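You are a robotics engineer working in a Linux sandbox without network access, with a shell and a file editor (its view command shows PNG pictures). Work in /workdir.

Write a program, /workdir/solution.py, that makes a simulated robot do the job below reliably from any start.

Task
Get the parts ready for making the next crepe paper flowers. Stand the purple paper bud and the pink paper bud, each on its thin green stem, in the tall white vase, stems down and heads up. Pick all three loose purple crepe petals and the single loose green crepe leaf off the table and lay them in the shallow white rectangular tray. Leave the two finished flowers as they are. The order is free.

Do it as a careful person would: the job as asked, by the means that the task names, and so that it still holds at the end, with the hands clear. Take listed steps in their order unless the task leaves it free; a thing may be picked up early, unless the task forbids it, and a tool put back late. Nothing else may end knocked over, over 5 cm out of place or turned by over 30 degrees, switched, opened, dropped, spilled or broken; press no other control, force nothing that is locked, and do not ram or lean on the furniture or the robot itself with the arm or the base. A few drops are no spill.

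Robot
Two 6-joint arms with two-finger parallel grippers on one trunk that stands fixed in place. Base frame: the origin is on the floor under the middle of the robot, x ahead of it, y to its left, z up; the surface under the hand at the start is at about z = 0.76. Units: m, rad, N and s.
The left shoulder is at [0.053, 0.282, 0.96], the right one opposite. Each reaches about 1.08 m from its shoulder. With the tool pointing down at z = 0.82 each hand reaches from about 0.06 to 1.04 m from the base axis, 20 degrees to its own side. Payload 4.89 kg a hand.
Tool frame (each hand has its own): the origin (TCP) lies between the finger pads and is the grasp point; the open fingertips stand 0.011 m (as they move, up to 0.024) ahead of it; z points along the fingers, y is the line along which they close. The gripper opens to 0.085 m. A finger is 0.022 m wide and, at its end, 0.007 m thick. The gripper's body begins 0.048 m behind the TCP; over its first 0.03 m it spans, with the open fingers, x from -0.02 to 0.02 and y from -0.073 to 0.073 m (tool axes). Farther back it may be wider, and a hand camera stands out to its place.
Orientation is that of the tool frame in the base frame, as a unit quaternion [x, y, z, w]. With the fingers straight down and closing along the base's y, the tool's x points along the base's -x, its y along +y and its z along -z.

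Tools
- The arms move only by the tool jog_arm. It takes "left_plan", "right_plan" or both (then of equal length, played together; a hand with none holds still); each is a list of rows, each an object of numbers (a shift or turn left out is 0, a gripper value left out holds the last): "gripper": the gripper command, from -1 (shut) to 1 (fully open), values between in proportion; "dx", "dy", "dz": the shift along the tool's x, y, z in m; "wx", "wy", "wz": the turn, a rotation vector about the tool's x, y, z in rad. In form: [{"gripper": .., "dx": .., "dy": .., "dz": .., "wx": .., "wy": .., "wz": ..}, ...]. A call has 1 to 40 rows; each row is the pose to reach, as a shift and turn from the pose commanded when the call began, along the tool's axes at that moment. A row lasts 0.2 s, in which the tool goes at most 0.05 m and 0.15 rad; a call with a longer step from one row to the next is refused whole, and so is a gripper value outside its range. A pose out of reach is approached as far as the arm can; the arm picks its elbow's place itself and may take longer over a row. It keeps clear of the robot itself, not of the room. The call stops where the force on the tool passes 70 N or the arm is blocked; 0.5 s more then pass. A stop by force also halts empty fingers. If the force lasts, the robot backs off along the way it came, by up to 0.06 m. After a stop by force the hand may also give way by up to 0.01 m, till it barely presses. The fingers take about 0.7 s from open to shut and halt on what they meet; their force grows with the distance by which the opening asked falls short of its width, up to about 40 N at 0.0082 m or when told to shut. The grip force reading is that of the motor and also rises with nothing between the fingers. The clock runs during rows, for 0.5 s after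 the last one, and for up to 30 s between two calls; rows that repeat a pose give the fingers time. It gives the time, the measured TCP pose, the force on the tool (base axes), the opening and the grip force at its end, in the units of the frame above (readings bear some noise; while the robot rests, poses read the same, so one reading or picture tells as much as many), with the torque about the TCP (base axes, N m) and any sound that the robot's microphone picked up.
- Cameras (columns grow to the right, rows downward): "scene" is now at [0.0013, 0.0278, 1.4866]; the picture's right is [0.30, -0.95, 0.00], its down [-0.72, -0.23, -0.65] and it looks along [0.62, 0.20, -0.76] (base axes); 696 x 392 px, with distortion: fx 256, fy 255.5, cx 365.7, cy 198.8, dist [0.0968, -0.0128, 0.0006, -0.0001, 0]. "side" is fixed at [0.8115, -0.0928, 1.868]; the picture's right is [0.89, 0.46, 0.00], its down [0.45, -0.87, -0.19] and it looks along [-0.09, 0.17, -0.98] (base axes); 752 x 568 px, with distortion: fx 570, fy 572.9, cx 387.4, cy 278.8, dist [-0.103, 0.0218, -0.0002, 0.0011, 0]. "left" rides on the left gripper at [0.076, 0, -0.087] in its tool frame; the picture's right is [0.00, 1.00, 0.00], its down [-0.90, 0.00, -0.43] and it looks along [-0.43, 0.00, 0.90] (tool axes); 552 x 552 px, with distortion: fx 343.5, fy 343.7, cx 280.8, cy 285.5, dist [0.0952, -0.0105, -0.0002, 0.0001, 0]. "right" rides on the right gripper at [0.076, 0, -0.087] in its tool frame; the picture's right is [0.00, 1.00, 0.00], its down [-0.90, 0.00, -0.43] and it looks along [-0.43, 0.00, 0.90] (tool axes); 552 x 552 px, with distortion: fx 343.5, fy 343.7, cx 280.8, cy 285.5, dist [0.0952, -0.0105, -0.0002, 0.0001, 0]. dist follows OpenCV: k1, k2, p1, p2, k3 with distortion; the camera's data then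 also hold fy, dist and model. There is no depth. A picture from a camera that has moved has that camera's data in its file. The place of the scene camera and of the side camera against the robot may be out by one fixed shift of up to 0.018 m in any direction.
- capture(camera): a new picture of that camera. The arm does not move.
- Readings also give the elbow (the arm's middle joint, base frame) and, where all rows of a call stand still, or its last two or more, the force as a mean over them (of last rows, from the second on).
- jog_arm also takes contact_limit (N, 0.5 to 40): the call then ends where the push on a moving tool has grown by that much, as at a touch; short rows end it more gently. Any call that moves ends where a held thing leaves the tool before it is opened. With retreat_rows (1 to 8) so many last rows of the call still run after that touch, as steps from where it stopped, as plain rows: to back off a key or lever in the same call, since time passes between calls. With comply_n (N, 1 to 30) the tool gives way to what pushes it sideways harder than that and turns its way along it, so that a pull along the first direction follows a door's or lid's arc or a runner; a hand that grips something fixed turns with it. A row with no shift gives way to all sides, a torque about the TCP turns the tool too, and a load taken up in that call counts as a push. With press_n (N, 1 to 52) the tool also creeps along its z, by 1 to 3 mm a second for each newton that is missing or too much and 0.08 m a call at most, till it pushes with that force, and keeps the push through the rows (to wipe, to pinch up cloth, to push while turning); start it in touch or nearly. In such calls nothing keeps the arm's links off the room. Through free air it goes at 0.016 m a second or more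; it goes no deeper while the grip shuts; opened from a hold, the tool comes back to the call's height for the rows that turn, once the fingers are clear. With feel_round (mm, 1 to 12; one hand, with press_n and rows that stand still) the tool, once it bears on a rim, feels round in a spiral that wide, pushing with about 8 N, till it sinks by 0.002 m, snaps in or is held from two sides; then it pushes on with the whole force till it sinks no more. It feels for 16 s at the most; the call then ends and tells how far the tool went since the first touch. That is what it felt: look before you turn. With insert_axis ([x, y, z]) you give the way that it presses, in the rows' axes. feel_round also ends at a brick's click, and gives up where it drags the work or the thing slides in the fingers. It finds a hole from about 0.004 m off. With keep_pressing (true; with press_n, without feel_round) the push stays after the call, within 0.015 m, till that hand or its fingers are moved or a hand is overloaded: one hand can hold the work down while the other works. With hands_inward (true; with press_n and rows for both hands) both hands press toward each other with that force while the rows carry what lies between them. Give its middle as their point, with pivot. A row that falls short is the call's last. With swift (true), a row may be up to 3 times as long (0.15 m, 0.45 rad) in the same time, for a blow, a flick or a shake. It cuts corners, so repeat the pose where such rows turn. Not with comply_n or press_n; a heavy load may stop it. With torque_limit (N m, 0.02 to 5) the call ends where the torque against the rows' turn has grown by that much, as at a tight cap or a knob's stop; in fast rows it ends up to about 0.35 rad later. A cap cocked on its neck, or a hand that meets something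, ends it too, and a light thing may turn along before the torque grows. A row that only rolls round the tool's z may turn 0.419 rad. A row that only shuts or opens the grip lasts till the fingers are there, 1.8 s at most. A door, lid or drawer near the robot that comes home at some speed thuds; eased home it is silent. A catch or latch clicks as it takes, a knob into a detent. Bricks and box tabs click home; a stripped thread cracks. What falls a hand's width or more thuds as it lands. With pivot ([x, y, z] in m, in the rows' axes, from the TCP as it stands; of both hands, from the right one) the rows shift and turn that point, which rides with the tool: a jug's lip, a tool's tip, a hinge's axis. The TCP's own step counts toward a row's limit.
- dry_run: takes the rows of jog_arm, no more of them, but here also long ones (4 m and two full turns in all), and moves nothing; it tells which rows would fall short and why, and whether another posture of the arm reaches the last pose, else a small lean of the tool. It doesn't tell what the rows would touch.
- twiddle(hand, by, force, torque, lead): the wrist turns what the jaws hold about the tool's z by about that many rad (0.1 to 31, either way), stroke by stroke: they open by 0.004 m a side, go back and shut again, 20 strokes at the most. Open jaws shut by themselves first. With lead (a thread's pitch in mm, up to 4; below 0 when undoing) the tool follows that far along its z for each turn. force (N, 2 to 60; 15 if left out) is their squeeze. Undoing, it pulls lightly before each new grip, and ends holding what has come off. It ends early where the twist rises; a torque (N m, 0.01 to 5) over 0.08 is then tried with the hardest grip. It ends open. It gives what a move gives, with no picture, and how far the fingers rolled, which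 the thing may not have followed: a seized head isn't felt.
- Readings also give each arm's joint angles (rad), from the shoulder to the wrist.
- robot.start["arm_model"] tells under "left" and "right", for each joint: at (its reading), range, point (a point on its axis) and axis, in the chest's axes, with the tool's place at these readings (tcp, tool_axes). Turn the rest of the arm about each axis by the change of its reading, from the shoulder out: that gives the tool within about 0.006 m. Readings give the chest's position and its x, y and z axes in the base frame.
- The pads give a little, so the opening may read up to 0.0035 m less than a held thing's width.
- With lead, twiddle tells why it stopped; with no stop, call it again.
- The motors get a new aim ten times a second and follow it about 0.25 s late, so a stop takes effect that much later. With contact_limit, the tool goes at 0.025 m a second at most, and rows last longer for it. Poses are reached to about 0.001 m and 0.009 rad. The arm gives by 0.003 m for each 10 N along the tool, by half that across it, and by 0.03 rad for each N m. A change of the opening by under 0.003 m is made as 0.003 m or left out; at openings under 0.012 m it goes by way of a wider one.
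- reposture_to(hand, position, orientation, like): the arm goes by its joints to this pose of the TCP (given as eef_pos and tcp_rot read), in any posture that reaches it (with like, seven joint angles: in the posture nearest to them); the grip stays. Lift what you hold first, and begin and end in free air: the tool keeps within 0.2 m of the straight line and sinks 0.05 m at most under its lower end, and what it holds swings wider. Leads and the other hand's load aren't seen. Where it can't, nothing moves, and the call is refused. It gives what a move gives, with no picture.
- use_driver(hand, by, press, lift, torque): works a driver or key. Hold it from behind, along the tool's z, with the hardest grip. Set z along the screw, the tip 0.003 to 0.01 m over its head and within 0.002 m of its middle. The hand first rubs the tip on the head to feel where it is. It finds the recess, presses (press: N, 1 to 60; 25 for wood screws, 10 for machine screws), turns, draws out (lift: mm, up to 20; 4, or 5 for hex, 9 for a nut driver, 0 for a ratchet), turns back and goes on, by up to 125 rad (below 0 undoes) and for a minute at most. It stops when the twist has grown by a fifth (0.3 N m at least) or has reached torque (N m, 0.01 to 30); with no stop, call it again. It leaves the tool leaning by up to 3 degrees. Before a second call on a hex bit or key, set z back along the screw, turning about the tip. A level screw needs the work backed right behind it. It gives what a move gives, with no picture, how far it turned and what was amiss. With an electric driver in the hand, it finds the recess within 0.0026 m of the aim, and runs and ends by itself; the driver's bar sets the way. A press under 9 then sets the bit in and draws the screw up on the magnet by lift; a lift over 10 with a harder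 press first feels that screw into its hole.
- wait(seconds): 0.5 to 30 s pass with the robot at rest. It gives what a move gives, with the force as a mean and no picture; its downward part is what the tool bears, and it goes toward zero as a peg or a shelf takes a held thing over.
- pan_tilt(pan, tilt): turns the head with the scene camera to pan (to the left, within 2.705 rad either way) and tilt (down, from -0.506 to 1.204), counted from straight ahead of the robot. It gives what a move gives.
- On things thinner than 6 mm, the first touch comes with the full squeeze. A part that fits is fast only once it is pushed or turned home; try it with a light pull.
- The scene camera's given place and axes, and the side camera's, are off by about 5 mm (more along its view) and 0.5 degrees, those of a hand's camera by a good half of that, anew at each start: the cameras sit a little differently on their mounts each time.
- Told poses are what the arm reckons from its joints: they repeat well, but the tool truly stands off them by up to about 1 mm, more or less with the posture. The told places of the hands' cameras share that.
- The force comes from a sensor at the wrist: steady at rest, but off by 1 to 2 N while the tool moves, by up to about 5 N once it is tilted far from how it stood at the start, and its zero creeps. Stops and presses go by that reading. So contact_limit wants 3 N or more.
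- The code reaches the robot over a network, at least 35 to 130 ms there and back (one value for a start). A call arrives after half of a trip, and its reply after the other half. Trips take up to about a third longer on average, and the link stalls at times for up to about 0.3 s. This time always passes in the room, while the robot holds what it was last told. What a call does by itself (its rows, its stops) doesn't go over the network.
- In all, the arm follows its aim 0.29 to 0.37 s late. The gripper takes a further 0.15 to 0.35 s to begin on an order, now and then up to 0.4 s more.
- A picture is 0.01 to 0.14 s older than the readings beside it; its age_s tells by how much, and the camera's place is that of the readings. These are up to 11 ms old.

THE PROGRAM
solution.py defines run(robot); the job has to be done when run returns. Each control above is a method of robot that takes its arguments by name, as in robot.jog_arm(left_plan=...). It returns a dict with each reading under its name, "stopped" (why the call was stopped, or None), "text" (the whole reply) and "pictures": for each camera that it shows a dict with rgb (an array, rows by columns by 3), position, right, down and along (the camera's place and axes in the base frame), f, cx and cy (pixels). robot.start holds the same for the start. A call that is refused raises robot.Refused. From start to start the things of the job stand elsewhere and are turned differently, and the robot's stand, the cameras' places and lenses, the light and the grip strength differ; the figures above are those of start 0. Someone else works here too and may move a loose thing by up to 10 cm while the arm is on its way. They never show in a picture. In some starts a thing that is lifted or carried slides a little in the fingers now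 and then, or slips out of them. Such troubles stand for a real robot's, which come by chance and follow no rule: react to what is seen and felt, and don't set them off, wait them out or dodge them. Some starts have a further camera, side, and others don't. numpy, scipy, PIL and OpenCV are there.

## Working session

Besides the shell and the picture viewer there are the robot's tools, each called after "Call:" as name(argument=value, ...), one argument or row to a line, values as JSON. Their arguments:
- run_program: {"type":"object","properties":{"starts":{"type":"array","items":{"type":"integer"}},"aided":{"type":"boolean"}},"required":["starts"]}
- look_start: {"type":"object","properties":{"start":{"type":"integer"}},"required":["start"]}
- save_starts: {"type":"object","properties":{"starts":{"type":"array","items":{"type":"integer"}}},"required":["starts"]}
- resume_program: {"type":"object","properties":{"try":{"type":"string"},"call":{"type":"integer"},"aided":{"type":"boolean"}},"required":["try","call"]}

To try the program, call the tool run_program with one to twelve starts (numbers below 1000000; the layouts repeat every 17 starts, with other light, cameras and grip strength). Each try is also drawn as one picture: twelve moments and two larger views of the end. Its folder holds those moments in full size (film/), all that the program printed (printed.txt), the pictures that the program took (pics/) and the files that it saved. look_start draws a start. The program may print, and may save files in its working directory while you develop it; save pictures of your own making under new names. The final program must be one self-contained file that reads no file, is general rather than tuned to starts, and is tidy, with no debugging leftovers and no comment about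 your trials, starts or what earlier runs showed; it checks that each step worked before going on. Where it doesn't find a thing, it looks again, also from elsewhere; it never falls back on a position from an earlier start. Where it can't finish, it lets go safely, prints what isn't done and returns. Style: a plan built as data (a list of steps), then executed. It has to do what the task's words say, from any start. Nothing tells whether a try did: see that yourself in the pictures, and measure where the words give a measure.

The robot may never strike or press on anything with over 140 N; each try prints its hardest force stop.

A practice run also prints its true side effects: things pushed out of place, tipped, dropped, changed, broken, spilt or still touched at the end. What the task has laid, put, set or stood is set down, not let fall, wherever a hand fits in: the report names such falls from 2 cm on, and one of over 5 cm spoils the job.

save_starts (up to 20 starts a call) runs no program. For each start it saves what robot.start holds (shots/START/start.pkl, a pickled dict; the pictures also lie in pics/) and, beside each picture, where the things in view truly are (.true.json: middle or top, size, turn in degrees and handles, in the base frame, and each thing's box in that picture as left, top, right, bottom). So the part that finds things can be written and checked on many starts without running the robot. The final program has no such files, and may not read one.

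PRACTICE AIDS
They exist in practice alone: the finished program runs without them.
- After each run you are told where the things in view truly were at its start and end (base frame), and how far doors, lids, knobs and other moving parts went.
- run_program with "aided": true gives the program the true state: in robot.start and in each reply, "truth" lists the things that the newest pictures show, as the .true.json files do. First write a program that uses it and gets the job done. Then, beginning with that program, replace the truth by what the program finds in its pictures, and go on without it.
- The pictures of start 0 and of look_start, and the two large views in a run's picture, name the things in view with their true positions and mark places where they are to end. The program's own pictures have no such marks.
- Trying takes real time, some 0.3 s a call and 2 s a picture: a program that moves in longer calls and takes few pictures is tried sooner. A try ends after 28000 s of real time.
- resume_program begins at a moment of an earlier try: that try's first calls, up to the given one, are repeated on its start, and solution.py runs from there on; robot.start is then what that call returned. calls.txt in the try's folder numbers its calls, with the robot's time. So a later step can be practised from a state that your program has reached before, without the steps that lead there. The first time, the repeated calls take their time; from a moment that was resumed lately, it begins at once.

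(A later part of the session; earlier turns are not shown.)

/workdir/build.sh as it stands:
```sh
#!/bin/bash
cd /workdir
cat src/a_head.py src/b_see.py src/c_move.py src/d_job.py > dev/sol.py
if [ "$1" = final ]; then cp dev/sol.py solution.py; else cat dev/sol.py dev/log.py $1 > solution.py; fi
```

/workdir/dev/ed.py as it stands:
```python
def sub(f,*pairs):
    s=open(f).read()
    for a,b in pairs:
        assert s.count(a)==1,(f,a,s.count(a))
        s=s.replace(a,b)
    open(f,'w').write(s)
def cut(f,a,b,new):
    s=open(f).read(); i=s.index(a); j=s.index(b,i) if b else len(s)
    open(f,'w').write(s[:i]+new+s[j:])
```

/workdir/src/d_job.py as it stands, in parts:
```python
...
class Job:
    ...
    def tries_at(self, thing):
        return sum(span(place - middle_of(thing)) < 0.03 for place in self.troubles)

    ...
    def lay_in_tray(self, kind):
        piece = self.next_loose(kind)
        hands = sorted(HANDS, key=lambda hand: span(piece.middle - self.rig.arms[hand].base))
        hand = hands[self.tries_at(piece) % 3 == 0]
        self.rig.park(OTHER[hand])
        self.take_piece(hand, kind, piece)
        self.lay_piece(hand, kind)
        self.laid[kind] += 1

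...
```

```bash
cd /workdir && python - <<'E'
import sys; sys.path.insert(0,'dev')
from ed import sub
sub('src/d_job.py',("hands[self.tries_at(piece) % 3 == 0]","hands[int(self.tries_at(piece) % 3 == 0)]"))
E
./build.sh; for s in 0 1 2 14; do grep -v truth runs/010_start$s/log.txt | grep -E "camera error|find_tray|find_vase"; echo; done; grep -v truth runs/010_start0/log.txt | cut -c1-200
```

```text
  = find_vase [ 0.986 -0.086  0.76 ] (0.6s)
  = find_tray Tray(middle=array([0.477, 0.066, 0.76 ]), yaw=np.float64(0.5783185307179586)) (0.8s)
  = find_tray Tray(middle=array([0.484, 0.065, 0.76 ]), yaw=np.float64(0.5783185307179586)) (0.1s)
  = find_vase None (0.0s)
  = find_tray Tray(middle=array([0.481, 0.073, 0.76 ]), yaw=np.float64(0.5783185307179586)) (0.1s)
  = find_vase None (0.0s)
  camera error left [-0.0021  0.0038  0.    ]
  = find_tray Tray(middle=array([0.487, 0.072, 0.76 ]), yaw=np.float64(0.5783185307179586)) (0.1s)
  = find_vase None (0.0s)
  = find_tray Tray(middle=array([0.482, 0.066, 0.76 ]), yaw=np.float64(0.5783185307179586)) (0.1s)
  = find_vase None (0.0s)
  camera error right [0.0002 0.0039 0.    ]
  = find_vase [ 0.988 -0.081  0.76 ] (0.6s)
  = find_tray Tray(middle=array([0.481, 0.066, 0.76 ]), yaw=np.float64(0.5683185307179586)) (0.7s)

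  = find_vase [ 0.66  -0.251  0.76 ] (0.7s)
  = find_tray Tray(middle=array([0.539, 0.046, 0.76 ]), yaw=np.float64(3.0445130209103035)) (0.8s)
  = find_tray Tray(middle=array([0.54 , 0.051, 0.76 ]), yaw=np.float64(3.0445130209103035)) (0.1s)
  = find_vase None (0.0s)
  = find_tray Tray(middle=array([0.537, 0.047, 0.76 ]), yaw=np.float64(3.0445130209103035)) (0.1s)
  = find_vase [ 0.66  -0.257  0.76 ] (0.0s)
  camera error left [0.0025 0.     0.    ]
  = find_tray Tray(middle=array([0.539, 0.05 , 0.76 ]), yaw=np.float64(3.0545130209103033)) (0.1s)
  = find_vase None (0.0s)
  = find_tray Tray(middle=array([0.537, 0.051, 0.76 ]), yaw=np.float64(3.0545130209103033)) (0.1s)
  = find_vase [ 0.664 -0.25   0.76 ] (0.1s)
  camera error right [-0.0011  0.0003  0.    ]
  = find_vase [ 0.66  -0.251  0.76 ] (0.6s)
  = find_tray Tray(middle=array([0.538, 0.047, 0.76 ]), yaw=np.float64(3.0445130209103035)) (0.8s)

  = find_vase [ 0.733 -0.236  0.76 ] (0.5s)
  = find_tray Tray(middle=array([ 0.475, -0.084,  0.76 ]), yaw=np.float64(2.8374333882308136)) (0.8s)
  = find_tray Tray(middle=array([ 0.476, -0.081,  0.76 ]), yaw=np.float64(2.8374333882308136)) (0.1s)
  = find_vase [ 0.742 -0.234  0.76 ] (0.0s)
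  = find_tray Tray(middle=array([ 0.477, -0.082,  0.76 ]), yaw=np.float64(2.8374333882308136)) (0.1s)
  = find_vase None (0.0s)
  camera error left [-0.0001 -0.0007  0.    ]
  = find_tray Tray(middle=array([ 0.476, -0.081,  0.76 ]), yaw=np.float64(2.827433388230814)) (0.1s)
  = find_vase None (0.0s)
  = find_tray Tray(middle=array([ 0.473, -0.081,  0.76 ]), yaw=np.float64(2.8374333882308136)) (0.1s)
  = find_vase [ 0.73  -0.233  0.76 ] (0.1s)
  camera error right [-0.001   0.0012  0.    ]
  = find_vase [ 0.733 -0.236  0.76 ] (0.4s)
  = find_tray Tray(middle=array([ 0.473, -0.084,  0.76 ]), yaw=np.float64(2.8374333882308136)) (0.7s)

  = find_vase [0.773 0.019 0.76 ] (0.5s)
  = find_tray Tray(middle=array([ 0.519, -0.125,  0.76 ]), yaw=np.float64(2.0320352248333657)) (0.8s)
  = find_tray Tray(middle=array([ 0.521, -0.122,  0.76 ]), yaw=np.float64(2.0220352248333655)) (0.1s)
  = find_vase [0.776 0.019 0.76 ] (0.1s)
  = find_tray Tray(middle=array([ 0.521, -0.121,  0.76 ]), yaw=np.float64(2.0220352248333655)) (0.1s)
  = find_vase None (0.0s)
  camera error left [-0.0003  0.0004  0.    ]
  = find_tray Tray(middle=array([ 0.523, -0.123,  0.76 ]), yaw=np.float64(2.0320352248333657)) (0.1s)
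  = find_vase [0.78  0.022 0.76 ] (0.0s)
  = find_tray Tray(middle=array([ 0.518, -0.123,  0.76 ]), yaw=np.float64(2.0320352248333657)) (0.1s)
  = find_vase [0.774 0.021 0.76 ] (0.0s)
  camera error right [-0.0014  0.0021  0.    ]
  = find_vase [0.773 0.02  0.76 ] (0.5s)
  = find_tray Tray(middle=array([ 0.519, -0.123,  0.76 ]), yaw=np.float64(2.0320352248333657)) (0.7s)

>> attempt [., [true_up_camera, left]]
>> true_up_camera [., left]
>> survey [.]
   #1 left 4 rows  t 1.7 [0.5536, 0.1727, 1.2112] gap 0.0853 F [0.0, 0.0, -0.1] 
   #2 capture left
   #3 right 5 rows  t 3.7 [0.5573, -0.2846, 1.2118] gap 0.0853 F [0.0, 0.7, 1.2] 
   #4 capture right
   #5 left 5 rows  t 5.8 [0.746, 0.1341, 1.2025] gap 0.0853 F [0.0, -0.2, 0.0] 
   #6 capture left
   #7 right 6 rows  t 8.0 [0.8008, -0.293, 1.2126] gap 0.0853 F [-0.2, 1.2, 0.7] 
   #8 capture right
  = find_vase [ 0.986 -0.086  0.76 ] (0.6s)
  = find_tray Tray(middle=array([0.477, 0.066, 0.76 ]), yaw=np.float64(0.5783185307179586)) (0.8s)
   #9 right 10 rows  t 13.1 [0.4193, -0.4981, 1.2181] gap 0.0853 F [0.5, 0.9, 0.3] 
>> look_at_tray [., left, 0.36, [-1.5]]
   #10 left 9 rows  t 15.8 [0.5273, 0.0978, 1.0433] gap 0.0853 F [0.3, -0.3, 0.0] 
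   #11 capture left
  = find_tray Tray(middle=array([0.484, 0.065, 0.76 ]), yaw=np.float64(0.5783185307179586)) (0.1s)
  = find_vase None (0.0s)
  = look_at_tray . (0.2s)
>> look_at_tray [., left, 0.36, [1.5]]
   #12 left 22 rows  t 21.3 [0.4621, 0.0118, 1.0432] gap 0.0853 F [-0.3, 0.3, 0.1] 
   #13 left 2 rows  t 22.5 [0.4555, 0.0043, 1.0434] gap 0.0853 F [0.0, 0.4, -0.3] 
   #14 capture left
  = find_tray Tray(middle=array([0.481, 0.073, 0.76 ]), yaw=np.float64(0.5783185307179586)) (0.1s)
  = find_vase None (0.0s)
  = look_at_tray . (0.2s)
  camera error left [-0.0021  0.0038  0.    ]
  = attempt True (3.0s)
>> attempt [., [true_up_camera, right]]
>> true_up_camera [., right]
   #15 left 18 rows  t 27.2 [0.419, 0.4997, 1.2207] gap 0.0853 F [0.1, -0.2, 0.3] 
>> look_at_tray [., right, 0.36, [-1.5]]
   #16 right 19 rows  t 31.9 [0.4463, 0.1037, 1.0438] gap 0.0853 F [0.0, 0.1, 1.5] 
   #17 capture right
  = find_tray Tray(middle=array([0.487, 0.072, 0.76 ]), yaw=np.float64(0.5783185307179586)) (0.1s)
  = find_vase None (0.0s)
  = look_at_tray . (0.2s)
>> look_at_tray [., right, 0.36, [1.5]]
   #18 right 22 rows  t 37.4 [0.5345, 0.0296, 1.043] gap 0.0853 F [0.4, 0.8, 0.3] 
   #19 right 2 rows  t 38.6 [0.5417, 0.0227, 1.0439] gap 0.0853 F [-0.3, 0.3, 0.0] 
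   #20 capture right
  = find_tray Tray(middle=array([0.482, 0.066, 0.76 ]), yaw=np.float64(0.5783185307179586)) (0.1s)
  = find_vase None (0.0s)
  = look_at_tray . (0.2s)
  camera error right [0.0002 0.0039 0.    ]
  = attempt True (0.5s)
>> attempt [., [lay_in_tray, leaf]]
>> lay_in_tray [., leaf]
>> next_loose [., leaf]
>> survey [., leaf]
   #21 left 8 rows  t 42.2 [0.5543, 0.1738, 1.2128] gap 0.0853 F [0.0, 0.1, 0.6] 
   #22 capture left
   #23 right 8 rows  t 44.8 [0.558, -0.2841, 1.2123] gap 0.0853 F [-0.4, 0.3, 0.9] 
   #24 capture right
   #25 left 5 rows  t 47.0 [0.7457, 0.1347, 1.2025] gap 0.0853 F [-0.2, 0.2, 0.0] 
   #26 capture left
   #27 right 6 rows  t 49.3 [0.8003, -0.2906, 1.2144] gap 0.0853 F [-0.3, 0.8, 0.1] 
   #28 capture right
  = find_vase [ 0.988 -0.081  0.76 ] (0.6s)
  = find_tray Tray(middle=array([0.481, 0.066, 0.76 ]), yaw=np.float64(0.5683185307179586)) (0.7s)
>> tries_at [., Piece([ 0.6462 -0.2521],2deg,159x40)]
  = tries_at 0 (0.0s)
  = next_loose Piece([ 0.6462 -0.2521],2deg,159x40) (2.2s)
>> tries_at [., Piece([ 0.6462 -0.2521],2deg,159x40)]
  = tries_at 1 (0.0s)
```

Call:
run_program(
  starts=[0,1,2,14],
  aided=true,
)

```text
start 0: the program ran to its end; ended at 365 s after 201 calls; force stops 0; side effects: none; picture: runs/011_start0/film.png
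truly, at the start (base frame, m): paper bud middle [0.934, 0.126, 0.767], turned -88.0 degrees; tall vase middle [0.99, -0.079, 0.855], turned -103.0 degrees; paper bud middle [0.975, 0.131, 0.767], turned -91.0 degrees; crepe petal middle [0.887, -0.214, 0.761], its own corners [[0.874, -0.189, 0.762], [0.868, -0.229, 0.762], [0.903, -0.233, 0.762], [0.905, -0.192, 0.762]], 100% lying open; petal tray middle [0.484, 0.07, 0.771], turned -147.0 degrees; crepe petal middle [0.717, 0.032, 0.761], its own corners [[0.691, 0.021, 0.762], [0.731, 0.011, 0.762], [0.737, 0.047, 0.762], [0.696, 0.052, 0.761]], 100% lying open; crepe petal middle [0.813, 0.156, 0.761], its own corners [[0.791, 0.138, 0.762], [0.831, 0.14, 0.762], [0.828, 0.175, 0.762], [0.788, 0.17, 0.761]], 100% lying open; crepe leaf middle [0.65, -0.25, 0.762], its own corners [[0.607, -0.264, 0.76], [0.681, -0.263, 0.76], [0.68, -0.236, 0.766], [0.607, -0.24, 0.766]], 100% lying open
truly, at the end (base frame, m): paper bud middle [0.989, -0.072, 0.888], turned 72.0 degrees; tall vase middle [0.99, -0.079, 0.855], turned -103.0 degrees; paper bud middle [1.006, -0.078, 0.89], turned 50.0 degrees; crepe petal middle [0.453, 0.031, 0.771], its own corners [[0.432, 0.048, 0.767], [0.445, 0.01, 0.765], [0.474, 0.021, 0.766], [0.457, 0.057, 0.767]], 100% lying open; petal tray middle [0.484, 0.07, 0.771], turned -147.0 degrees; crepe petal middle [0.482, 0.068, 0.774], its own corners [[0.458, 0.082, 0.768], [0.477, 0.046, 0.768], [0.504, 0.062, 0.77], [0.482, 0.096, 0.77]], 99% lying open; crepe petal middle [0.522, 0.095, 0.772], its own corners [[0.496, 0.106, 0.77], [0.517, 0.071, 0.77], [0.544, 0.089, 0.766], [0.521, 0.123, 0.767]], 100% lying open; crepe leaf middle [0.491, 0.077, 0.766], its own corners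 [[0.489, 0.033, 0.771], [0.513, 0.102, 0.768], [0.488, 0.11, 0.767], [0.466, 0.04, 0.765]], 100% lying open
truly, parts that move: glue gun switch turns from -12 (shut) to 12 (open) degrees: -12 at the start, -12 to -12 on the way, -12 at the end; glue gun trigger turns from 0 (shut) to 18 (open) degrees: -0 at the start, -0 to -0 on the way, -0 at the end; wire stand turns from 0 (shut) to 95 (open) degrees: 0.1 at the start, 0.1 to 0.1 on the way, 0.1 at the end; second third bits cabinet drawer slides from 0 (shut) to 94 (open) mm: 0 at the start, 0 to 0 on the way, 0 at the end; top right bits cabinet drawer slides from 0 (shut) to 94 (open) mm: 0 at the start, 0 to 0 on the way, 0 at the end; second right bits cabinet drawer slides from 0 (shut) to 94 (open) mm: 0 at the start, 0 to 0 on the way, 0 at the end
The petals and the leaf lie in the tray, and both buds stand in the vase.

start 1: the program ran to its end; ended at 284 s after 158 calls; force stops 0; side effects: none; picture: runs/011_start1/film.png
truly, at the start (base frame, m): paper bud middle [0.884, -0.024, 0.767], turned -88.0 degrees; tall vase middle [0.66, -0.251, 0.855], turned -66.0 degrees; paper bud middle [0.925, -0.019, 0.767], turned -91.0 degrees; crepe petal middle [0.837, -0.364, 0.761], its own corners [[0.824, -0.339, 0.762], [0.818, -0.379, 0.762], [0.853, -0.383, 0.762], [0.855, -0.342, 0.762]], 100% lying open; petal tray middle [0.537, 0.05, 0.771], turned -5.0 degrees; crepe petal middle [0.667, -0.118, 0.761], its own corners [[0.641, -0.13, 0.762], [0.681, -0.139, 0.762], [0.687, -0.103, 0.762], [0.646, -0.098, 0.761]], 100% lying open; crepe petal middle [0.763, 0.006, 0.761], its own corners [[0.741, -0.012, 0.762], [0.781, -0.011, 0.762], [0.778, 0.025, 0.762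], [0.738, 0.02, 0.761]], 100% lying open; crepe leaf middle [0.6, -0.4, 0.762], its own corners [[0.557, -0.414, 0.76], [0.631, -0.414, 0.76], [0.63, -0.386, 0.766], [0.556, -0.39, 0.766]], 100% lying open
truly, at the end (base frame, m): paper bud middle [0.884, -0.024, 0.767], turned -88.0 degrees; tall vase middle [0.66, -0.251, 0.855], turned -66.0 degrees; paper bud middle [0.925, -0.019, 0.767], turned -91.0 degrees; crepe petal middle [0.758, -0.381, 0.767], its own corners [[0.748, -0.356, 0.762], [0.742, -0.396, 0.761], [0.772, -0.399, 0.762], [0.774, -0.359, 0.762]], 99% lying open; petal tray middle [0.537, 0.05, 0.771], turned -5.0 degrees; crepe petal middle [0.572, 0.051, 0.774], its own corners [[0.578, 0.026, 0.765], [0.59, 0.065, 0.768], [0.562, 0.072, 0.773], [0.553, 0.032, 0.768]], 100% lying open; crepe petal middle [1.014, 0.534, 0.002], its own corners [[1.023, 0.506, 0.002], [0.99, 0.531, 0.001], [1.012, 0.557, 0.009], [1.042, 0.529, 0.009]], 100% lying open; crepe leaf middle [0.533, 0.057, 0.768], its own corners [[0.495, 0.035, 0.767], [0.564, 0.057, 0.765], [0.56, 0.076, 0.773], [0.489, 0.057, 0.772]], 100% lying open; magenta paper flower middle [1.006, -0.474, 0.793], turned -90.0 degrees; pink paper flower middle [1.025, -0.411, 0.792], turned -90.0 degrees; glue gun middle [0.813, -0.638, 0.821], turned -90.0 degrees; glue gun trigger middle [0.83, -0.638, 0.795], turned to -0.0 degrees (shut 0.0, open 18.0); crumpled paper scrap middle [1.067, -0.232, 0.772], turned 10.0 degrees; crumpled paper scrap middle [1.085, -0.26, 0.772], turned -90.0 degrees; scrap dish middle [1.085, -0.24, 0.78], turned -90.0 degrees; crumpled paper scrap middle [1.102, -0.23, 0.772], turned -40.0 degrees
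truly, parts that move: glue gun switch turns from -12 (shut) to 12 (open) degrees: -12 at the start, -12 to -12 on the way, -12 at the end; glue gun trigger turns from 0 (shut) to 18 (open) degrees: -0 at the start, -0 to -0 on the way, -0 at the end; wire stand turns from 0 (shut) to 95 (open) degrees: 0.1 at the start, 0.1 to 0.1 on the way, 0.1 at the end; pliers handle turns from 0 (shut) to 24 (open) degrees: 12 at the start, 12 to 12 on the way, 12 at the end
petal: the petal is not between the fingers
petal: the petal is not between the fingers
petal: the right hand did not get to its place (stopped in row 6 (right hand): the held thing left the tool; the commanded pose is now the measured one)
petal: the petal is not between the fingers
ABORT

start 2: the program ran to its end; ended at 347 s after 190 calls; force stops 0; side effects: petal on the floor; picture: runs/011_start2/film.png
truly, at the start (base frame, m): paper bud middle [0.884, 0.026, 0.767], turned -88.0 degrees; tall vase middle [0.735, -0.237, 0.855], turned -89.0 degrees; paper bud middle [0.925, 0.031, 0.767], turned -91.0 degrees; crepe petal middle [0.837, -0.314, 0.761], its own corners [[0.824, -0.289, 0.762], [0.818, -0.329, 0.762], [0.853, -0.333, 0.762], [0.855, -0.292, 0.762]], 100% lying open; petal tray middle [0.475, -0.082, 0.771], turned -18.0 degrees; crepe petal middle [0.667, -0.068, 0.761], its own corners [[0.641, -0.079, 0.762], [0.681, -0.089, 0.762], [0.687, -0.053, 0.762], [0.646, -0.048, 0.761]], 100% lying open; crepe petal middle [0.763, 0.056, 0.761], its own corners [[0.741, 0.038, 0.762], [0.781, 0.04, 0.762], [0.778, 0.075, 0.762], [0.738, 0.07, 0.761]], 100% lying open; crepe leaf middle [0.6, -0.35, 0.762], its own corners [[0.557, -0.364, 0.76], [0.631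, -0.363, 0.76], [0.63, -0.336, 0.766], [0.557, -0.34, 0.766]], 100% lying open
truly, at the end (base frame, m): paper bud middle [0.884, 0.026, 0.767], turned -88.0 degrees; tall vase middle [0.735, -0.237, 0.855], turned -89.0 degrees; paper bud middle [0.925, 0.031, 0.767], turned -91.0 degrees; crepe petal middle [0.506, -0.108, 0.771], its own corners [[0.506, -0.081, 0.769], [0.485, -0.115, 0.765], [0.511, -0.13, 0.765], [0.529, -0.093, 0.768]], 100% lying open; petal tray middle [0.475, -0.082, 0.771], turned -18.0 degrees; crepe petal middle [0.44, -0.073, 0.775], its own corners [[0.44, -0.1, 0.769], [0.462, -0.067, 0.774], [0.436, -0.05, 0.77], [0.417, -0.086, 0.765]], 100% lying open; crepe petal middle [0.687, 0.436, 0.004], its own corners [[0.669, 0.455, 0.012], [0.708, 0.443, 0.014], [0.698, 0.415, 0.003], [0.66, 0.431, 0.001]], 95% lying open; crepe leaf middle [0.48, -0.079, 0.767], its own corners [[0.446, -0.108, 0.768], [0.513, -0.077, 0.769], [0.503, -0.055, 0.768], [0.436, -0.086, 0.769]], 100% lying open; glue gun middle [0.813, -0.588, 0.821], turned -90.0 degrees; glue gun switch middle [0.773, -0.572, 0.797], turned to -12.0 degrees (shut -12.0, open 12.0); glue gun trigger middle [0.83, -0.588, 0.795], turned to -0.0 degrees (shut 0.0, open 18.0); magenta paper flower middle [1.006, -0.424, 0.793], turned -90.0 degrees; pliers handle middle [0.895, -0.726, 0.767], turned to 12.0 degrees (shut 0.0, open 24.0)
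truly, parts that move: glue gun switch turns from -12 (shut) to 12 (open) degrees: -12 at the start, -12 to -12 on the way, -12 at the end; glue gun trigger turns from 0 (shut) to 18 (open) degrees: -0 at the start, -0 to -0 on the way, -0 at the end; wire stand turns from 0 (shut) to 95 (open) degrees: 0.1 at the start, 0.1 to 0.1 on the way, 0.1 at the end; pliers handle turns from 0 (shut) to 24 (open) degrees: 12 at the start, 12 to 12 on the way, 12 at the end; top right bits cabinet drawer slides from 0 (shut) to 94 (open) mm: 0 at the start, 0 to 0 on the way, 0 at the end; top third bits cabinet drawer slides from 0 (shut) to 94 (open) mm: 0 at the start, 0 to 0 on the way, 0 at the end; second right bits cabinet drawer slides from 0 (shut) to 94 (open) mm: 0 at the start, 0 to 0 on the way, 0 at the end
petal: the petal is not between the fingers
petal: no loose petal is to be seen
petal: no loose petal is to be seen
petal: no loose petal is to be seen
ABORT

start 14: the program ran to its end; ended at 464 s after 247 calls; force stops 0; side effects: none; picture: runs/011_start14/film.png
truly, at the start (base frame, m): paper bud middle [0.884, 0.076, 0.767], turned -88.0 degrees; tall vase middle [0.775, 0.021, 0.855], turned 171.0 degrees; paper bud middle [0.925, 0.081, 0.767], turned -91.0 degrees; crepe petal middle [0.837, -0.264, 0.761], its own corners [[0.824, -0.239, 0.762], [0.818, -0.279, 0.762], [0.853, -0.283, 0.762], [0.855, -0.242, 0.762]], 100% lying open; petal tray middle [0.521, -0.122, 0.771], turned -64.0 degrees; crepe petal middle [0.667, -0.018, 0.761], its own corners [[0.641, -0.029, 0.762], [0.681, -0.039, 0.762], [0.687, -0.003, 0.762], [0.646, 0.002, 0.761]], 100% lying open; crepe petal middle [0.763, 0.106, 0.761], its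 own corners [[0.741, 0.088, 0.762], [0.781, 0.09, 0.762], [0.778, 0.125, 0.762], [0.738, 0.12, 0.761]], 100% lying open; crepe leaf middle [0.6, -0.3, 0.762], its own corners [[0.557, -0.314, 0.76], [0.631, -0.313, 0.76], [0.63, -0.286, 0.766], [0.557, -0.29, 0.766]], 100% lying open
truly, at the end (base frame, m): paper bud middle [0.781, 0.024, 0.887], turned 55.0 degrees; tall vase middle [0.775, 0.021, 0.855], turned 170.0 degrees; paper bud middle [0.773, 0.014, 0.89], turned 46.0 degrees; crepe petal middle [0.481, -0.086, 0.771], its own corners [[0.505, -0.071, 0.773], [0.465, -0.069, 0.766], [0.464, -0.102, 0.765], [0.505, -0.1, 0.77]], 100% lying open; petal tray middle [0.521, -0.122, 0.771], turned -63.0 degrees; crepe petal middle [0.543, -0.162, 0.774], its own corners [[0.531, -0.185, 0.764], [0.567, -0.167, 0.771], [0.55, -0.139, 0.775], [0.516, -0.161, 0.769]], 100% lying open; crepe petal middle [0.521, -0.117, 0.774], its own corners [[0.494, -0.114, 0.78], [0.532, -0.1, 0.786], [0.542, -0.128, 0.777], [0.503, -0.138, 0.769]], 95% lying open; crepe leaf middle [0.526, -0.122, 0.767], its own corners [[0.49, -0.096, 0.767], [0.537, -0.152, 0.765], [0.555, -0.138, 0.77], [0.509, -0.08, 0.768]], 100% lying open
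truly, parts that move: glue gun switch turns from -12 (shut) to 12 (open) degrees: -12 at the start, -12 to -12 on the way, -12 at the end; glue gun trigger turns from 0 (shut) to 18 (open) degrees: -0 at the start, -0 to -0 on the way, -0 at the end; wire stand turns from 0 (shut) to 95 (open) degrees: 0.1 at the start, 0.1 to 0.1 on the way, 0.1 at the end; second third bits cabinet drawer slides from 0 (shut) to 94 (open) mm: 0 at the start, 0 to 0 on the way, 0 at the end; top right bits cabinet drawer slides from 0 (shut) to 94 (open) mm: 0 at the start, 0 to 0 on the way, 0 at the end; second right bits cabinet drawer slides from 0 (shut) to 94 (open) mm: 0 at the start, 0 to 0 on the way, 0 at the end; top third bits cabinet drawer slides from 0 (shut) to 94 (open) mm: 0 at the start, 0 to 0 on the way, 0 at the end
petal: the petal is not between the fingers
The petals and the leaf lie in the tray, and both buds stand in the vase.
```

```bash
cd /workdir; grep -v -E "truth|tries_at|find_vase|find_tray" runs/011_start2/log.txt | cut -c1-220 | sed -n 40,175p
```

```text
>> next_loose [., leaf]
>> survey [., leaf]
   #21 left 8 rows  t 40.0 [0.5538, 0.1736, 1.2128] gap 0.0851 F [-0.1, -0.3, 0.3] 
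   #22 capture left
   #23 right 9 rows  t 42.5 [0.5584, -0.2846, 1.2112] gap 0.0851 F [0.1, 0.5, -0.4] 
   #24 capture right
   #25 left 5 rows  t 45.2 [0.7447, 0.134, 1.2042] gap 0.0851 F [0.2, 0.2, -0.4] 
   #26 capture left
   #27 right 6 rows  t 47.2 [0.8006, -0.2927, 1.213] gap 0.0851 F [-0.2, -0.4, 0.3] 
   #28 capture right
  = next_loose Piece([ 0.5958 -0.3493],2deg,160x40) (2.0s)
   #29 left 11 rows  t 52.5 [0.4218, 0.5005, 1.219] gap 0.0851 F [-0.5, -0.4, -0.2] 
>> take_piece [., right, leaf, Piece([ 0.5958 -0.3493],2deg,160x40)]
>> look_closer [., right, leaf, Piece([ 0.5958 -0.3493],2deg,160x40)]
   #30 right 5 rows  t 55.1 [0.6559, -0.3413, 1.0798] gap 0.0851 F [0.2, 0.6, 0.4] 
   #31 right 1 rows  t 56.8 [0.6563, -0.3421, 1.0439] gap 0.0851 F [0.2, 0.6, 0.0] 
   #32 capture right
>> find_again [., ., leaf, Piece([ 0.5958 -0.3493],2deg,160x40), 0.12]
  = find_again Piece([ 0.5981 -0.349 ],2deg,161x38) (0.0s)
  = look_closer [Piece([ 0.5981 -0.349 ],2deg,161x38), .] (0.2s)
   #33 right 2 rows  t 58.0 [0.5979, -0.3493, 1.0001] gap 0.0522 F [0.9, 0.0, 0.3] 
   #34 right 3 rows  t 59.3 [0.5969, -0.3485, 0.8865] gap 0.0525 F [0.2, -0.3, 0.5] 
   #35 capture right
>> find_again [., ., leaf, Piece([ 0.5981 -0.349 ],2deg,161x38), 0.012]
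  = find_again Piece([ 0.5983 -0.3493],2deg,158x37) (0.0s)
>> squeeze [., right, leaf, Pose([ 0.5983 -0.3493  0.781 ],x[-1.   -0.04  0.  ],z[-0. -0. -1.])]
>> land [., right, Pose([ 0.5983 -0.3493  0.781 ],x[-1.   -0.04  0.  ],z[-0. -0. -1.])]
   #36 right 4 rows  t 60.8 [0.5991, -0.349, 0.7964] gap 0.0525 F [0.4, -0.1, 0.3] 
   #37 right 6 rows {'contact_limit': 3} t 62.6 [0.5987, -0.3497, 0.7803] gap 0.0525 F [0.6, -0.2, 1.1] stopped in row 6 (right hand): the force on the tool changed by as much as was asked; the commanded pose now lies on
   #38 right 5 rows {'press_n': 3} t 65.8 [0.5985, -0.3493, 0.7838] gap 0.0206 F [-0.8, -0.3, 4.4] 
>> lift [., right]
   #39 right 6 rows  t 67.7 [0.5979, -0.3499, 0.8884] gap 0.0199 F [-0.2, -0.3, -0.2] 
   #40 capture right
>> check_piece [., right, .]
  = find_held_piece 0.0020000000000000018 (0.0s)
>> lay_piece [., right, leaf]
  = plan_laying Pose([ 0.4769 -0.0825  0.7918],x[-0.97 -0.25  0.  ],z[ 0.  0. -1.]) (0.0s)
   #41 right 2 rows  t 68.8 [0.5553, -0.3922, 0.8879] gap 0.0199 F [0.4, -0.8, 0.4] 
   #42 right 11 rows  t 71.7 [0.4781, -0.0823, 0.8959] gap 0.0199 F [0.0, -0.4, -0.1] 
   #43 capture right
>> check_piece [., right, .]
  = find_held_piece 0.0010000000000000009 (0.0s)
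  = plan_laying Pose([ 0.475  -0.0798  0.7918],x[-0.97 -0.24  0.  ],z[ 0.  0. -1.]) (0.0s)
>> set_down [., right, Pose([ 0.475  -0.0798  0.7918],x[-0.97 -0.24  0.  ],z[ 0.  0. -1.]), 0.044]
   #44 right 4 rows  t 73.4 [0.4744, -0.0797, 0.8121] gap 0.0199 F [0.2, -0.3, 0.3] 
   #45 right 5 rows {'contact_limit': 3} t 75.0 [0.4751, -0.0799, 0.7919] gap 0.0199 F [-0.2, -0.4, 0.1] 
   #46 right 2 rows  t 76.7 [0.4752, -0.0799, 0.7919] gap 0.0441 F [0.4, -0.5, 0.2] 
>> lift [., right]
   #47 right 6 rows  t 78.5 [0.4759, -0.0799, 0.8971] gap 0.0441 F [0.0, -0.5, -0.3] 
>> look_at_tray [., right]
   #48 right 5 rows  t 80.8 [0.5247, -0.0254, 1.1027] gap 0.0851 F [-0.1, -0.2, -0.1] 
   #49 capture right
  = look_at_tray . (0.2s)
  = attempt True (2.8s)
>> attempt [., [lay_in_tray, petal]]
>> lay_in_tray [., petal]
>> next_loose [., petal]
  = next_loose Piece([0.7659 0.0591],5deg,89x48) (0.0s)
   #50 right 12 rows  t 84.3 [0.4197, -0.5003, 1.2202] gap 0.0851 F [0.1, -0.2, 0.1] 
>> take_piece [., left, petal, Piece([0.7659 0.0591],5deg,89x48)]
>> look_closer [., left, petal, Piece([0.7659 0.0591],5deg,89x48)]
   #51 left 14 rows  t 87.8 [0.756, -0.0019, 1.0438] gap 0.0851 F [-0.4, -0.3, -0.4] 
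   #52 capture left
>> find_again [., ., petal, Piece([0.7659 0.0591],5deg,89x48), 0.12]
  = find_again Piece([0.7643 0.0558],5deg,89x47) (0.0s)
  = look_closer [Piece([0.7643 0.0558],5deg,89x47), .] (0.2s)
   #53 left 14 rows  t 91.5 [0.7651, 0.0565, 0.8847] gap 0.0612 F [-0.4, 0.0, 0.4] 
   #54 capture left
>> find_again [., ., petal, Piece([0.7643 0.0558],5deg,89x47), 0.012]
  = find_again Piece([0.7662 0.0581],5deg,89x47) (0.0s)
>> squeeze [., left, petal, Pose([0.7662 0.0581 0.7792],x[-1.   -0.09  0.  ],z[-0. -0. -1.])]
>> land [., left, Pose([0.7662 0.0581 0.7792],x[-1.   -0.09  0.  ],z[-0. -0. -1.])]
   #55 left 4 rows  t 93.0 [0.7653, 0.0576, 0.7944] gap 0.0612 F [0.1, -0.4, 0.1] 
   #56 left 6 rows {'contact_limit': 3} t 94.8 [0.7659, 0.0585, 0.7786] gap 0.0612 F [-0.4, -0.5, 1.1] stopped in row 6 (left hand): the force on the tool changed by as much as was asked; the commanded pose now lies on t
   #57 left 5 rows {'press_n': 3} t 97.6 [0.7665, 0.0585, 0.7835] gap 0.0301 F [-0.1, 1.5, 4.4] 
>> lift [., left]
   #58 left 6 rows  t 99.5 [0.7661, 0.0586, 0.887] gap 0.0297 F [-0.3, -0.4, -0.6] 
   #59 capture left
>> check_piece [., left, .]
  = find_held_piece None (0.0s)
!! FAILED Failed('the petal is not between the fingers')
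>> get_clear [.]
>> draw_back [., right]
>> draw_back [., left]
   #60 capture left
  = find_held_piece None (0.0s)
>> put_back [., left]
>> put_back [., right]
   #61 left 15 rows  t 103.3 [0.4218, 0.5006, 1.2202] gap 0.0297 F [-0.2, -0.1, 0.0] 
>> lay_in_tray [., petal]
>> next_loose [., petal]
>> survey [., petal]
   #62 left 8 rows  t 106.5 [0.5529, 0.174, 1.2097] gap 0.0851 F [0.3, -0.1, 0.0] 
   #63 capture left
   #64 right 6 rows  t 108.5 [0.5574, -0.2834, 1.2115] gap 0.0851 F [-0.2, 0.0, 0.0] 
   #65 capture right
   #66 left 5 rows  t 111.2 [0.7458, 0.1353, 1.2025] gap 0.0851 F [0.1, 0.0, -0.1] 
   #67 capture left
   #68 right 6 rows  t 113.2 [0.8002, -0.293, 1.2137] gap 0.0851 F [0.0, -0.6, 0.5] 
   #69 capture right
  = next_loose Piece([ 0.8335 -0.3102],84deg,86x46) (1.9s)
   #70 left 11 rows  t 117.8 [0.4215, 0.501, 1.2188] gap 0.0851 F [0.1, -0.2, -0.3] 
>> take_piece [., right, petal, Piece([ 0.8335 -0.3102],84deg,86x46)]
>> look_closer [., right, petal, Piece([ 0.8335 -0.3102],84deg,86x46)]
   #71 right 17 rows  t 121.9 [0.8065, -0.3629, 1.0432] gap 0.0851 F [0.4, -0.2, -0.2] 
   #72 capture right
>> find_again [., ., petal, Piece([ 0.8335 -0.3102],84deg,86x46), 0.12]
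  = find_again Piece([ 0.8374 -0.3127],84deg,87x45) (0.0s)
  = look_closer [Piece([ 0.8374 -0.3127],84deg,87x45), .] (0.2s)
  = plan_slide [Pose([ 0.8353 -0.3318  0.7839],x[-0.99  0.11  0.  ],z[-0.  0. -1.]), [-0.0778 -0.0778  0.    ]] (0.2s)
   #73 right 16 rows  t 126.1 [0.9558, -0.3315, 0.8901] gap 0.0592 F [0.3, 0.3, -0.1] 
   #74 right 3 rows  t 128.2 [0.8361, -0.3313, 0.8882] gap 0.0592 F [0.0, -0.4, 0.2] 
   #75 capture right
>> find_again [., ., petal, Piece([ 0.8374 -0.3127],84deg,87x45), 0.012]
  = find_again Piece([ 0.836  -0.3129],84deg,87x44) (0.0s)
>> slide [., right, Pose([ 0.834  -0.3321  0.7839],x[-0.99  0.11  0.  ],z[-0.  0. -1.]), [-0.0778 -0.0778  0.    ]]
   #76 right 1 rows  t 130.6 [0.8361, -0.3313, 0.8882] gap 0.0143 F [0.4, -0.3, -0.1] 
>> land [., right, Pose([ 0.834  -0.3321  0.7839],x[-0.99  0.11  0.  ],z[-0.  0. -1.])]
   #77 right 4 rows  t 132.0 [0.8337, -0.3321, 0.8004] gap 0.0143 F [-0.1, -0.2, 0.3] 
   #78 right 6 rows {'contact_limit': 3} t 133.7 [0.8337, -0.3321, 0.785] gap 0.0143 F [0.1, -0.3, 2.0] stopped in row 6 (right hand): the force on the tool changed by as much as was asked; the commanded pose now lies on
   #79 right 12 rows {'press_n': 3} t 136.8 [0.756, -0.4104, 0.7849] gap 0.0143 F [0.7, 0.6, 3.0] 
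>> lift [., right]
   #80 right 6 rows  t 138.6 [0.7558, -0.41, 0.8893] gap 0.0143 F [0.1, -0.6, -0.3] 
>> look_closer [., right, petal, Piece([ 0.7596 -0.3905],84deg,87x45)]
   #81 right 2 rows  t 140.3 [0.7565, -0.4703, 0.8891] gap 0.0851 F [-0.6, -0.4, 0.0] 
   #82 right 9 rows  t 142.8 [0.7835, -0.4429, 1.0436] gap 0.0851 F [0.1, 0.5, -0.4] 
   #83 capture right
>> find_again [., ., petal, Piece([ 0.7596 -0.3905],84deg,87x45), 0.12]
  = find_again Piece([ 0.7586 -0.3899],84deg,88x45) (0.0s)
  = look_closer [Piece([ 0.7586 -0.3899],84deg,88x45), .] (0.2s)
   #84 right 21 rows  t 147.8 [0.7594, -0.4493, 0.8844] gap 0.0592 F [0.0, -0.1, 0.5] 
   #85 right 2 rows  t 148.9 [0.7583, -0.3902, 0.8855] gap 0.0592 F [-0.4, -0.8, 0.1] 
   #86 capture right
>> find_again [., ., petal, Piece([ 0.7586 -0.3899],84deg,88x45), 0.012]
  = find_again Piece([ 0.7586 -0.3923],84deg,87x44) (0.0s)
>> squeeze [., right, petal, Pose([ 0.7586 -0.3923  0.7797],x[-0.1 -1.   0. ],z[-0. -0. -1.])]
```

View /workdir/runs/011_start2/film.png

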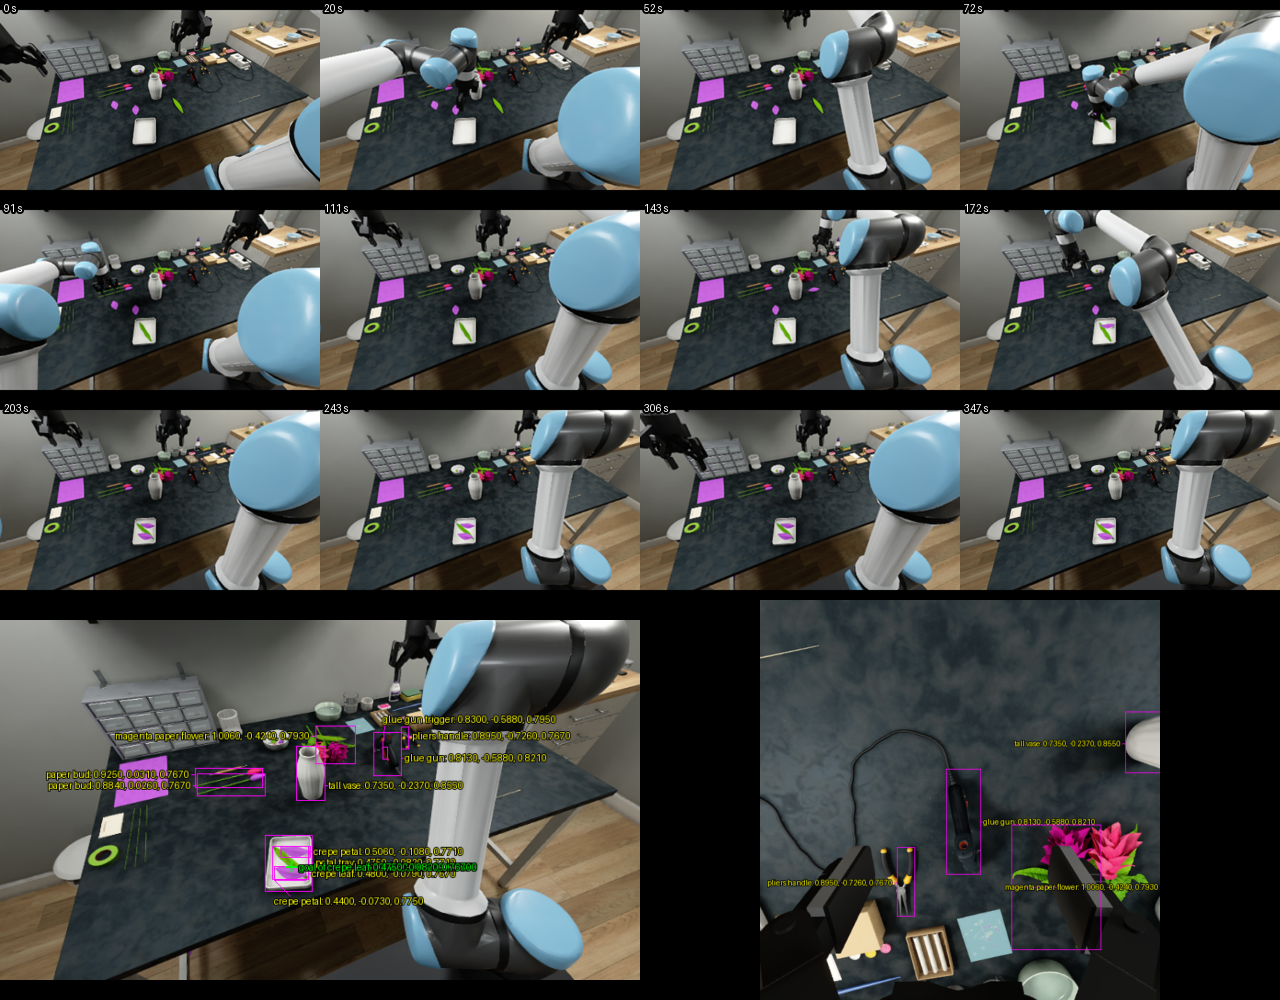

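```bash
cd /workdir && cat dev/rp.py; grep -A12 "#59 capture" runs/011_start2/log.txt | head -14; grep -n -B3 -A1 "find_held_piece" runs/011_start1/log.txt runs/011_start14/log.txt | grep -E "capture|held" | cut -c1-150; grep -v truth runs/011_start1/log.txt | grep -B2 -E "find_held" | grep -E "capture|held"; python dev/rp.py 011_start2 3 0.8 54 59 40
```

```text
"""rp.py RUN cols scale calls... -> montage of the pictures of those logged calls"""
import sys,glob,re,os,cv2,numpy as np
sys.path[:0]=['/workdir','/workdir/dev']
from vis import load
def rundir(r):
    return r if os.path.isdir(r) else glob.glob('/workdir/runs/'+r+'*')[0]
def files(r):
    d=rundir(r)
    fs=sorted((f for f in glob.glob(d+'/pics/*.png') if '/000_' not in f),key=lambda f:int(os.path.basename(f).split('_')[0]))
    out={};gap={'left':.085,'right':.085};k=0
    for l in open(d+'/log.txt'):
        m=re.match(r'\s+#(\d+) (left|right) .* gap ([\d.]+)',l)
        if m: gap[m[2]]=float(m[3])
        m=re.match(r'\s+#(\d+) capture (\w+)',l)
        if m and k<len(fs): out[int(m[1])]=(fs[k],gap[m[2]]); k+=1
    return out
def picture(S,r,c):
    f,g=files(r)[c]; d=load(f); p=S.Picture(d,g,np.zeros((0,4))); p.rgb=d['rgb']; return p
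if __name__=='__main__':
    from mont import mont
    F=files(sys.argv[1]); sc=float(sys.argv[3]); ims=[]
    for c in sys.argv[4:]:
        i=cv2.resize(cv2.imread(F[int(c)][0]),None,fx=sc,fy=sc,interpolation=cv2.INTER_AREA)
        cv2.putText(i,c+' '+os.path.basename(F[int(c)][0])[:-4],(3,14),0,0.5,(0,255,255),1); ims.append(i)
    cv2.imwrite('/tmp/m.png',mont(ims,int(sys.argv[2])))
   #59 capture left
        truth paper bud [0.884, 0.026, 0.767] {'yaw': -88.0, 'tilt': 2, 'foot_top_z': [0.752, 0.782]}
        truth tall vase [0.735, -0.237, 0.855] {'yaw': -89.0, 'tilt': 0, 'foot_top_z': [0.76, 0.95]}
        truth paper bud [0.925, 0.031, 0.767] {'yaw': -91.0, 'tilt': 2, 'foot_top_z': [0.752, 0.782]}
        truth crepe petal [0.837, -0.314, 0.761] {'lies_open': 1.0}
        truth petal tray [0.475, -0.082, 0.771] {'yaw': -18.0, 'tilt': 0, 'foot_top_z': [0.76, 0.782]}
        truth crepe petal [0.667, -0.068, 0.761] {'lies_open': 1.0}
        truth crepe petal [0.763, 0.058, 0.878] {'lies_open': 0.81}
        truth crepe leaf [0.477, -0.08, 0.767] {'lies_open': 1.0}
        truth ball tool [0.975, 0.028, 0.765] {'yaw': -86.0, 'tilt': 0, 'foot_top_z': [0.76, 0.77]}
        truth florist wire [0.76, 0.303, 0.761] {}
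        truth florist wire [0.76, 0.324, 0.761] {}
        truth florist wire [0.76, 0.345, 0.761] {}
runs/011_start1/log.txt:242:  = find_held_piece 0.0 (0.0s)
runs/011_start1/log.txt:263:  = find_held_piece -0.0010000000000000009 (0.0s)
runs/011_start1/log.txt:369:  = find_held_piece 0.0 (0.0s)
runs/011_start1/log.txt:389:  = find_held_piece None (0.0s)
runs/011_start1/log.txt:409:  = find_held_piece None (0.0s)
runs/011_start1/log.txt:531:  = find_held_piece 0.0 (0.0s)
runs/011_start1/log.txt:552:  = find_held_piece 0.0019999999999999983 (0.0s)
runs/011_start1/log.txt:713:  = find_held_piece None (0.0s)
runs/011_start1/log.txt:735:  = find_held_piece None (0.0s)
runs/011_start1/log.txt:864:  = find_held_piece None (0.0s)
runs/011_start1/log.txt:990:  = find_held_piece None (0.0s)
runs/011_start14/log.txt:225:  = find_held_piece -0.003999999999999997 (0.0s)
runs/011_start14/log.txt:239:  = find_held_piece -0.0029999999999999957 (0.0s)
runs/011_start14/log.txt:393:  = find_held_piece None (0.0s)
runs/011_start14/log.txt:415:  = find_held_piece None (0.0s)
runs/011_start14/log.txt:540:  = find_held_piece 0.0 (0.0s)
runs/011_start14/log.txt:556:  = find_held_piece 0.0 (0.0s)
runs/011_start14/log.txt:711:  = find_held_piece -0.019000000000000003 (0.0s)
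runs/011_start14/log.txt:725:  = find_held_piece -0.022000000000000002 (0.0s)
runs/011_start14/log.txt:865:  = find_held_piece -0.0010000000000000009 (0.0s)
runs/011_start14/log.txt:879:  = find_held_piece 0.0 (0.0s)
runs/011_start14/log.txt:893:  = find_held_piece 0.002999999999999999 (0.0s)
   #40 capture right
  = find_held_piece 0.0 (0.0s)
   #44 capture right
  = find_held_piece -0.0010000000000000009 (0.0s)
   #60 capture left
  = find_held_piece 0.0 (0.0s)
   #62 capture left
  = find_held_piece None (0.0s)
   #63 capture left
  = find_held_piece None (0.0s)
   #84 capture right
  = find_held_piece 0.0 (0.0s)
   #87 capture right
  = find_held_piece 0.0019999999999999983 (0.0s)
   #115 capture right
  = find_held_piece None (0.0s)
   #116 capture right
  = find_held_piece None (0.0s)
   #137 capture right
  = find_held_piece None (0.0s)
   #158 capture right
  = find_held_piece None (0.0s)
```

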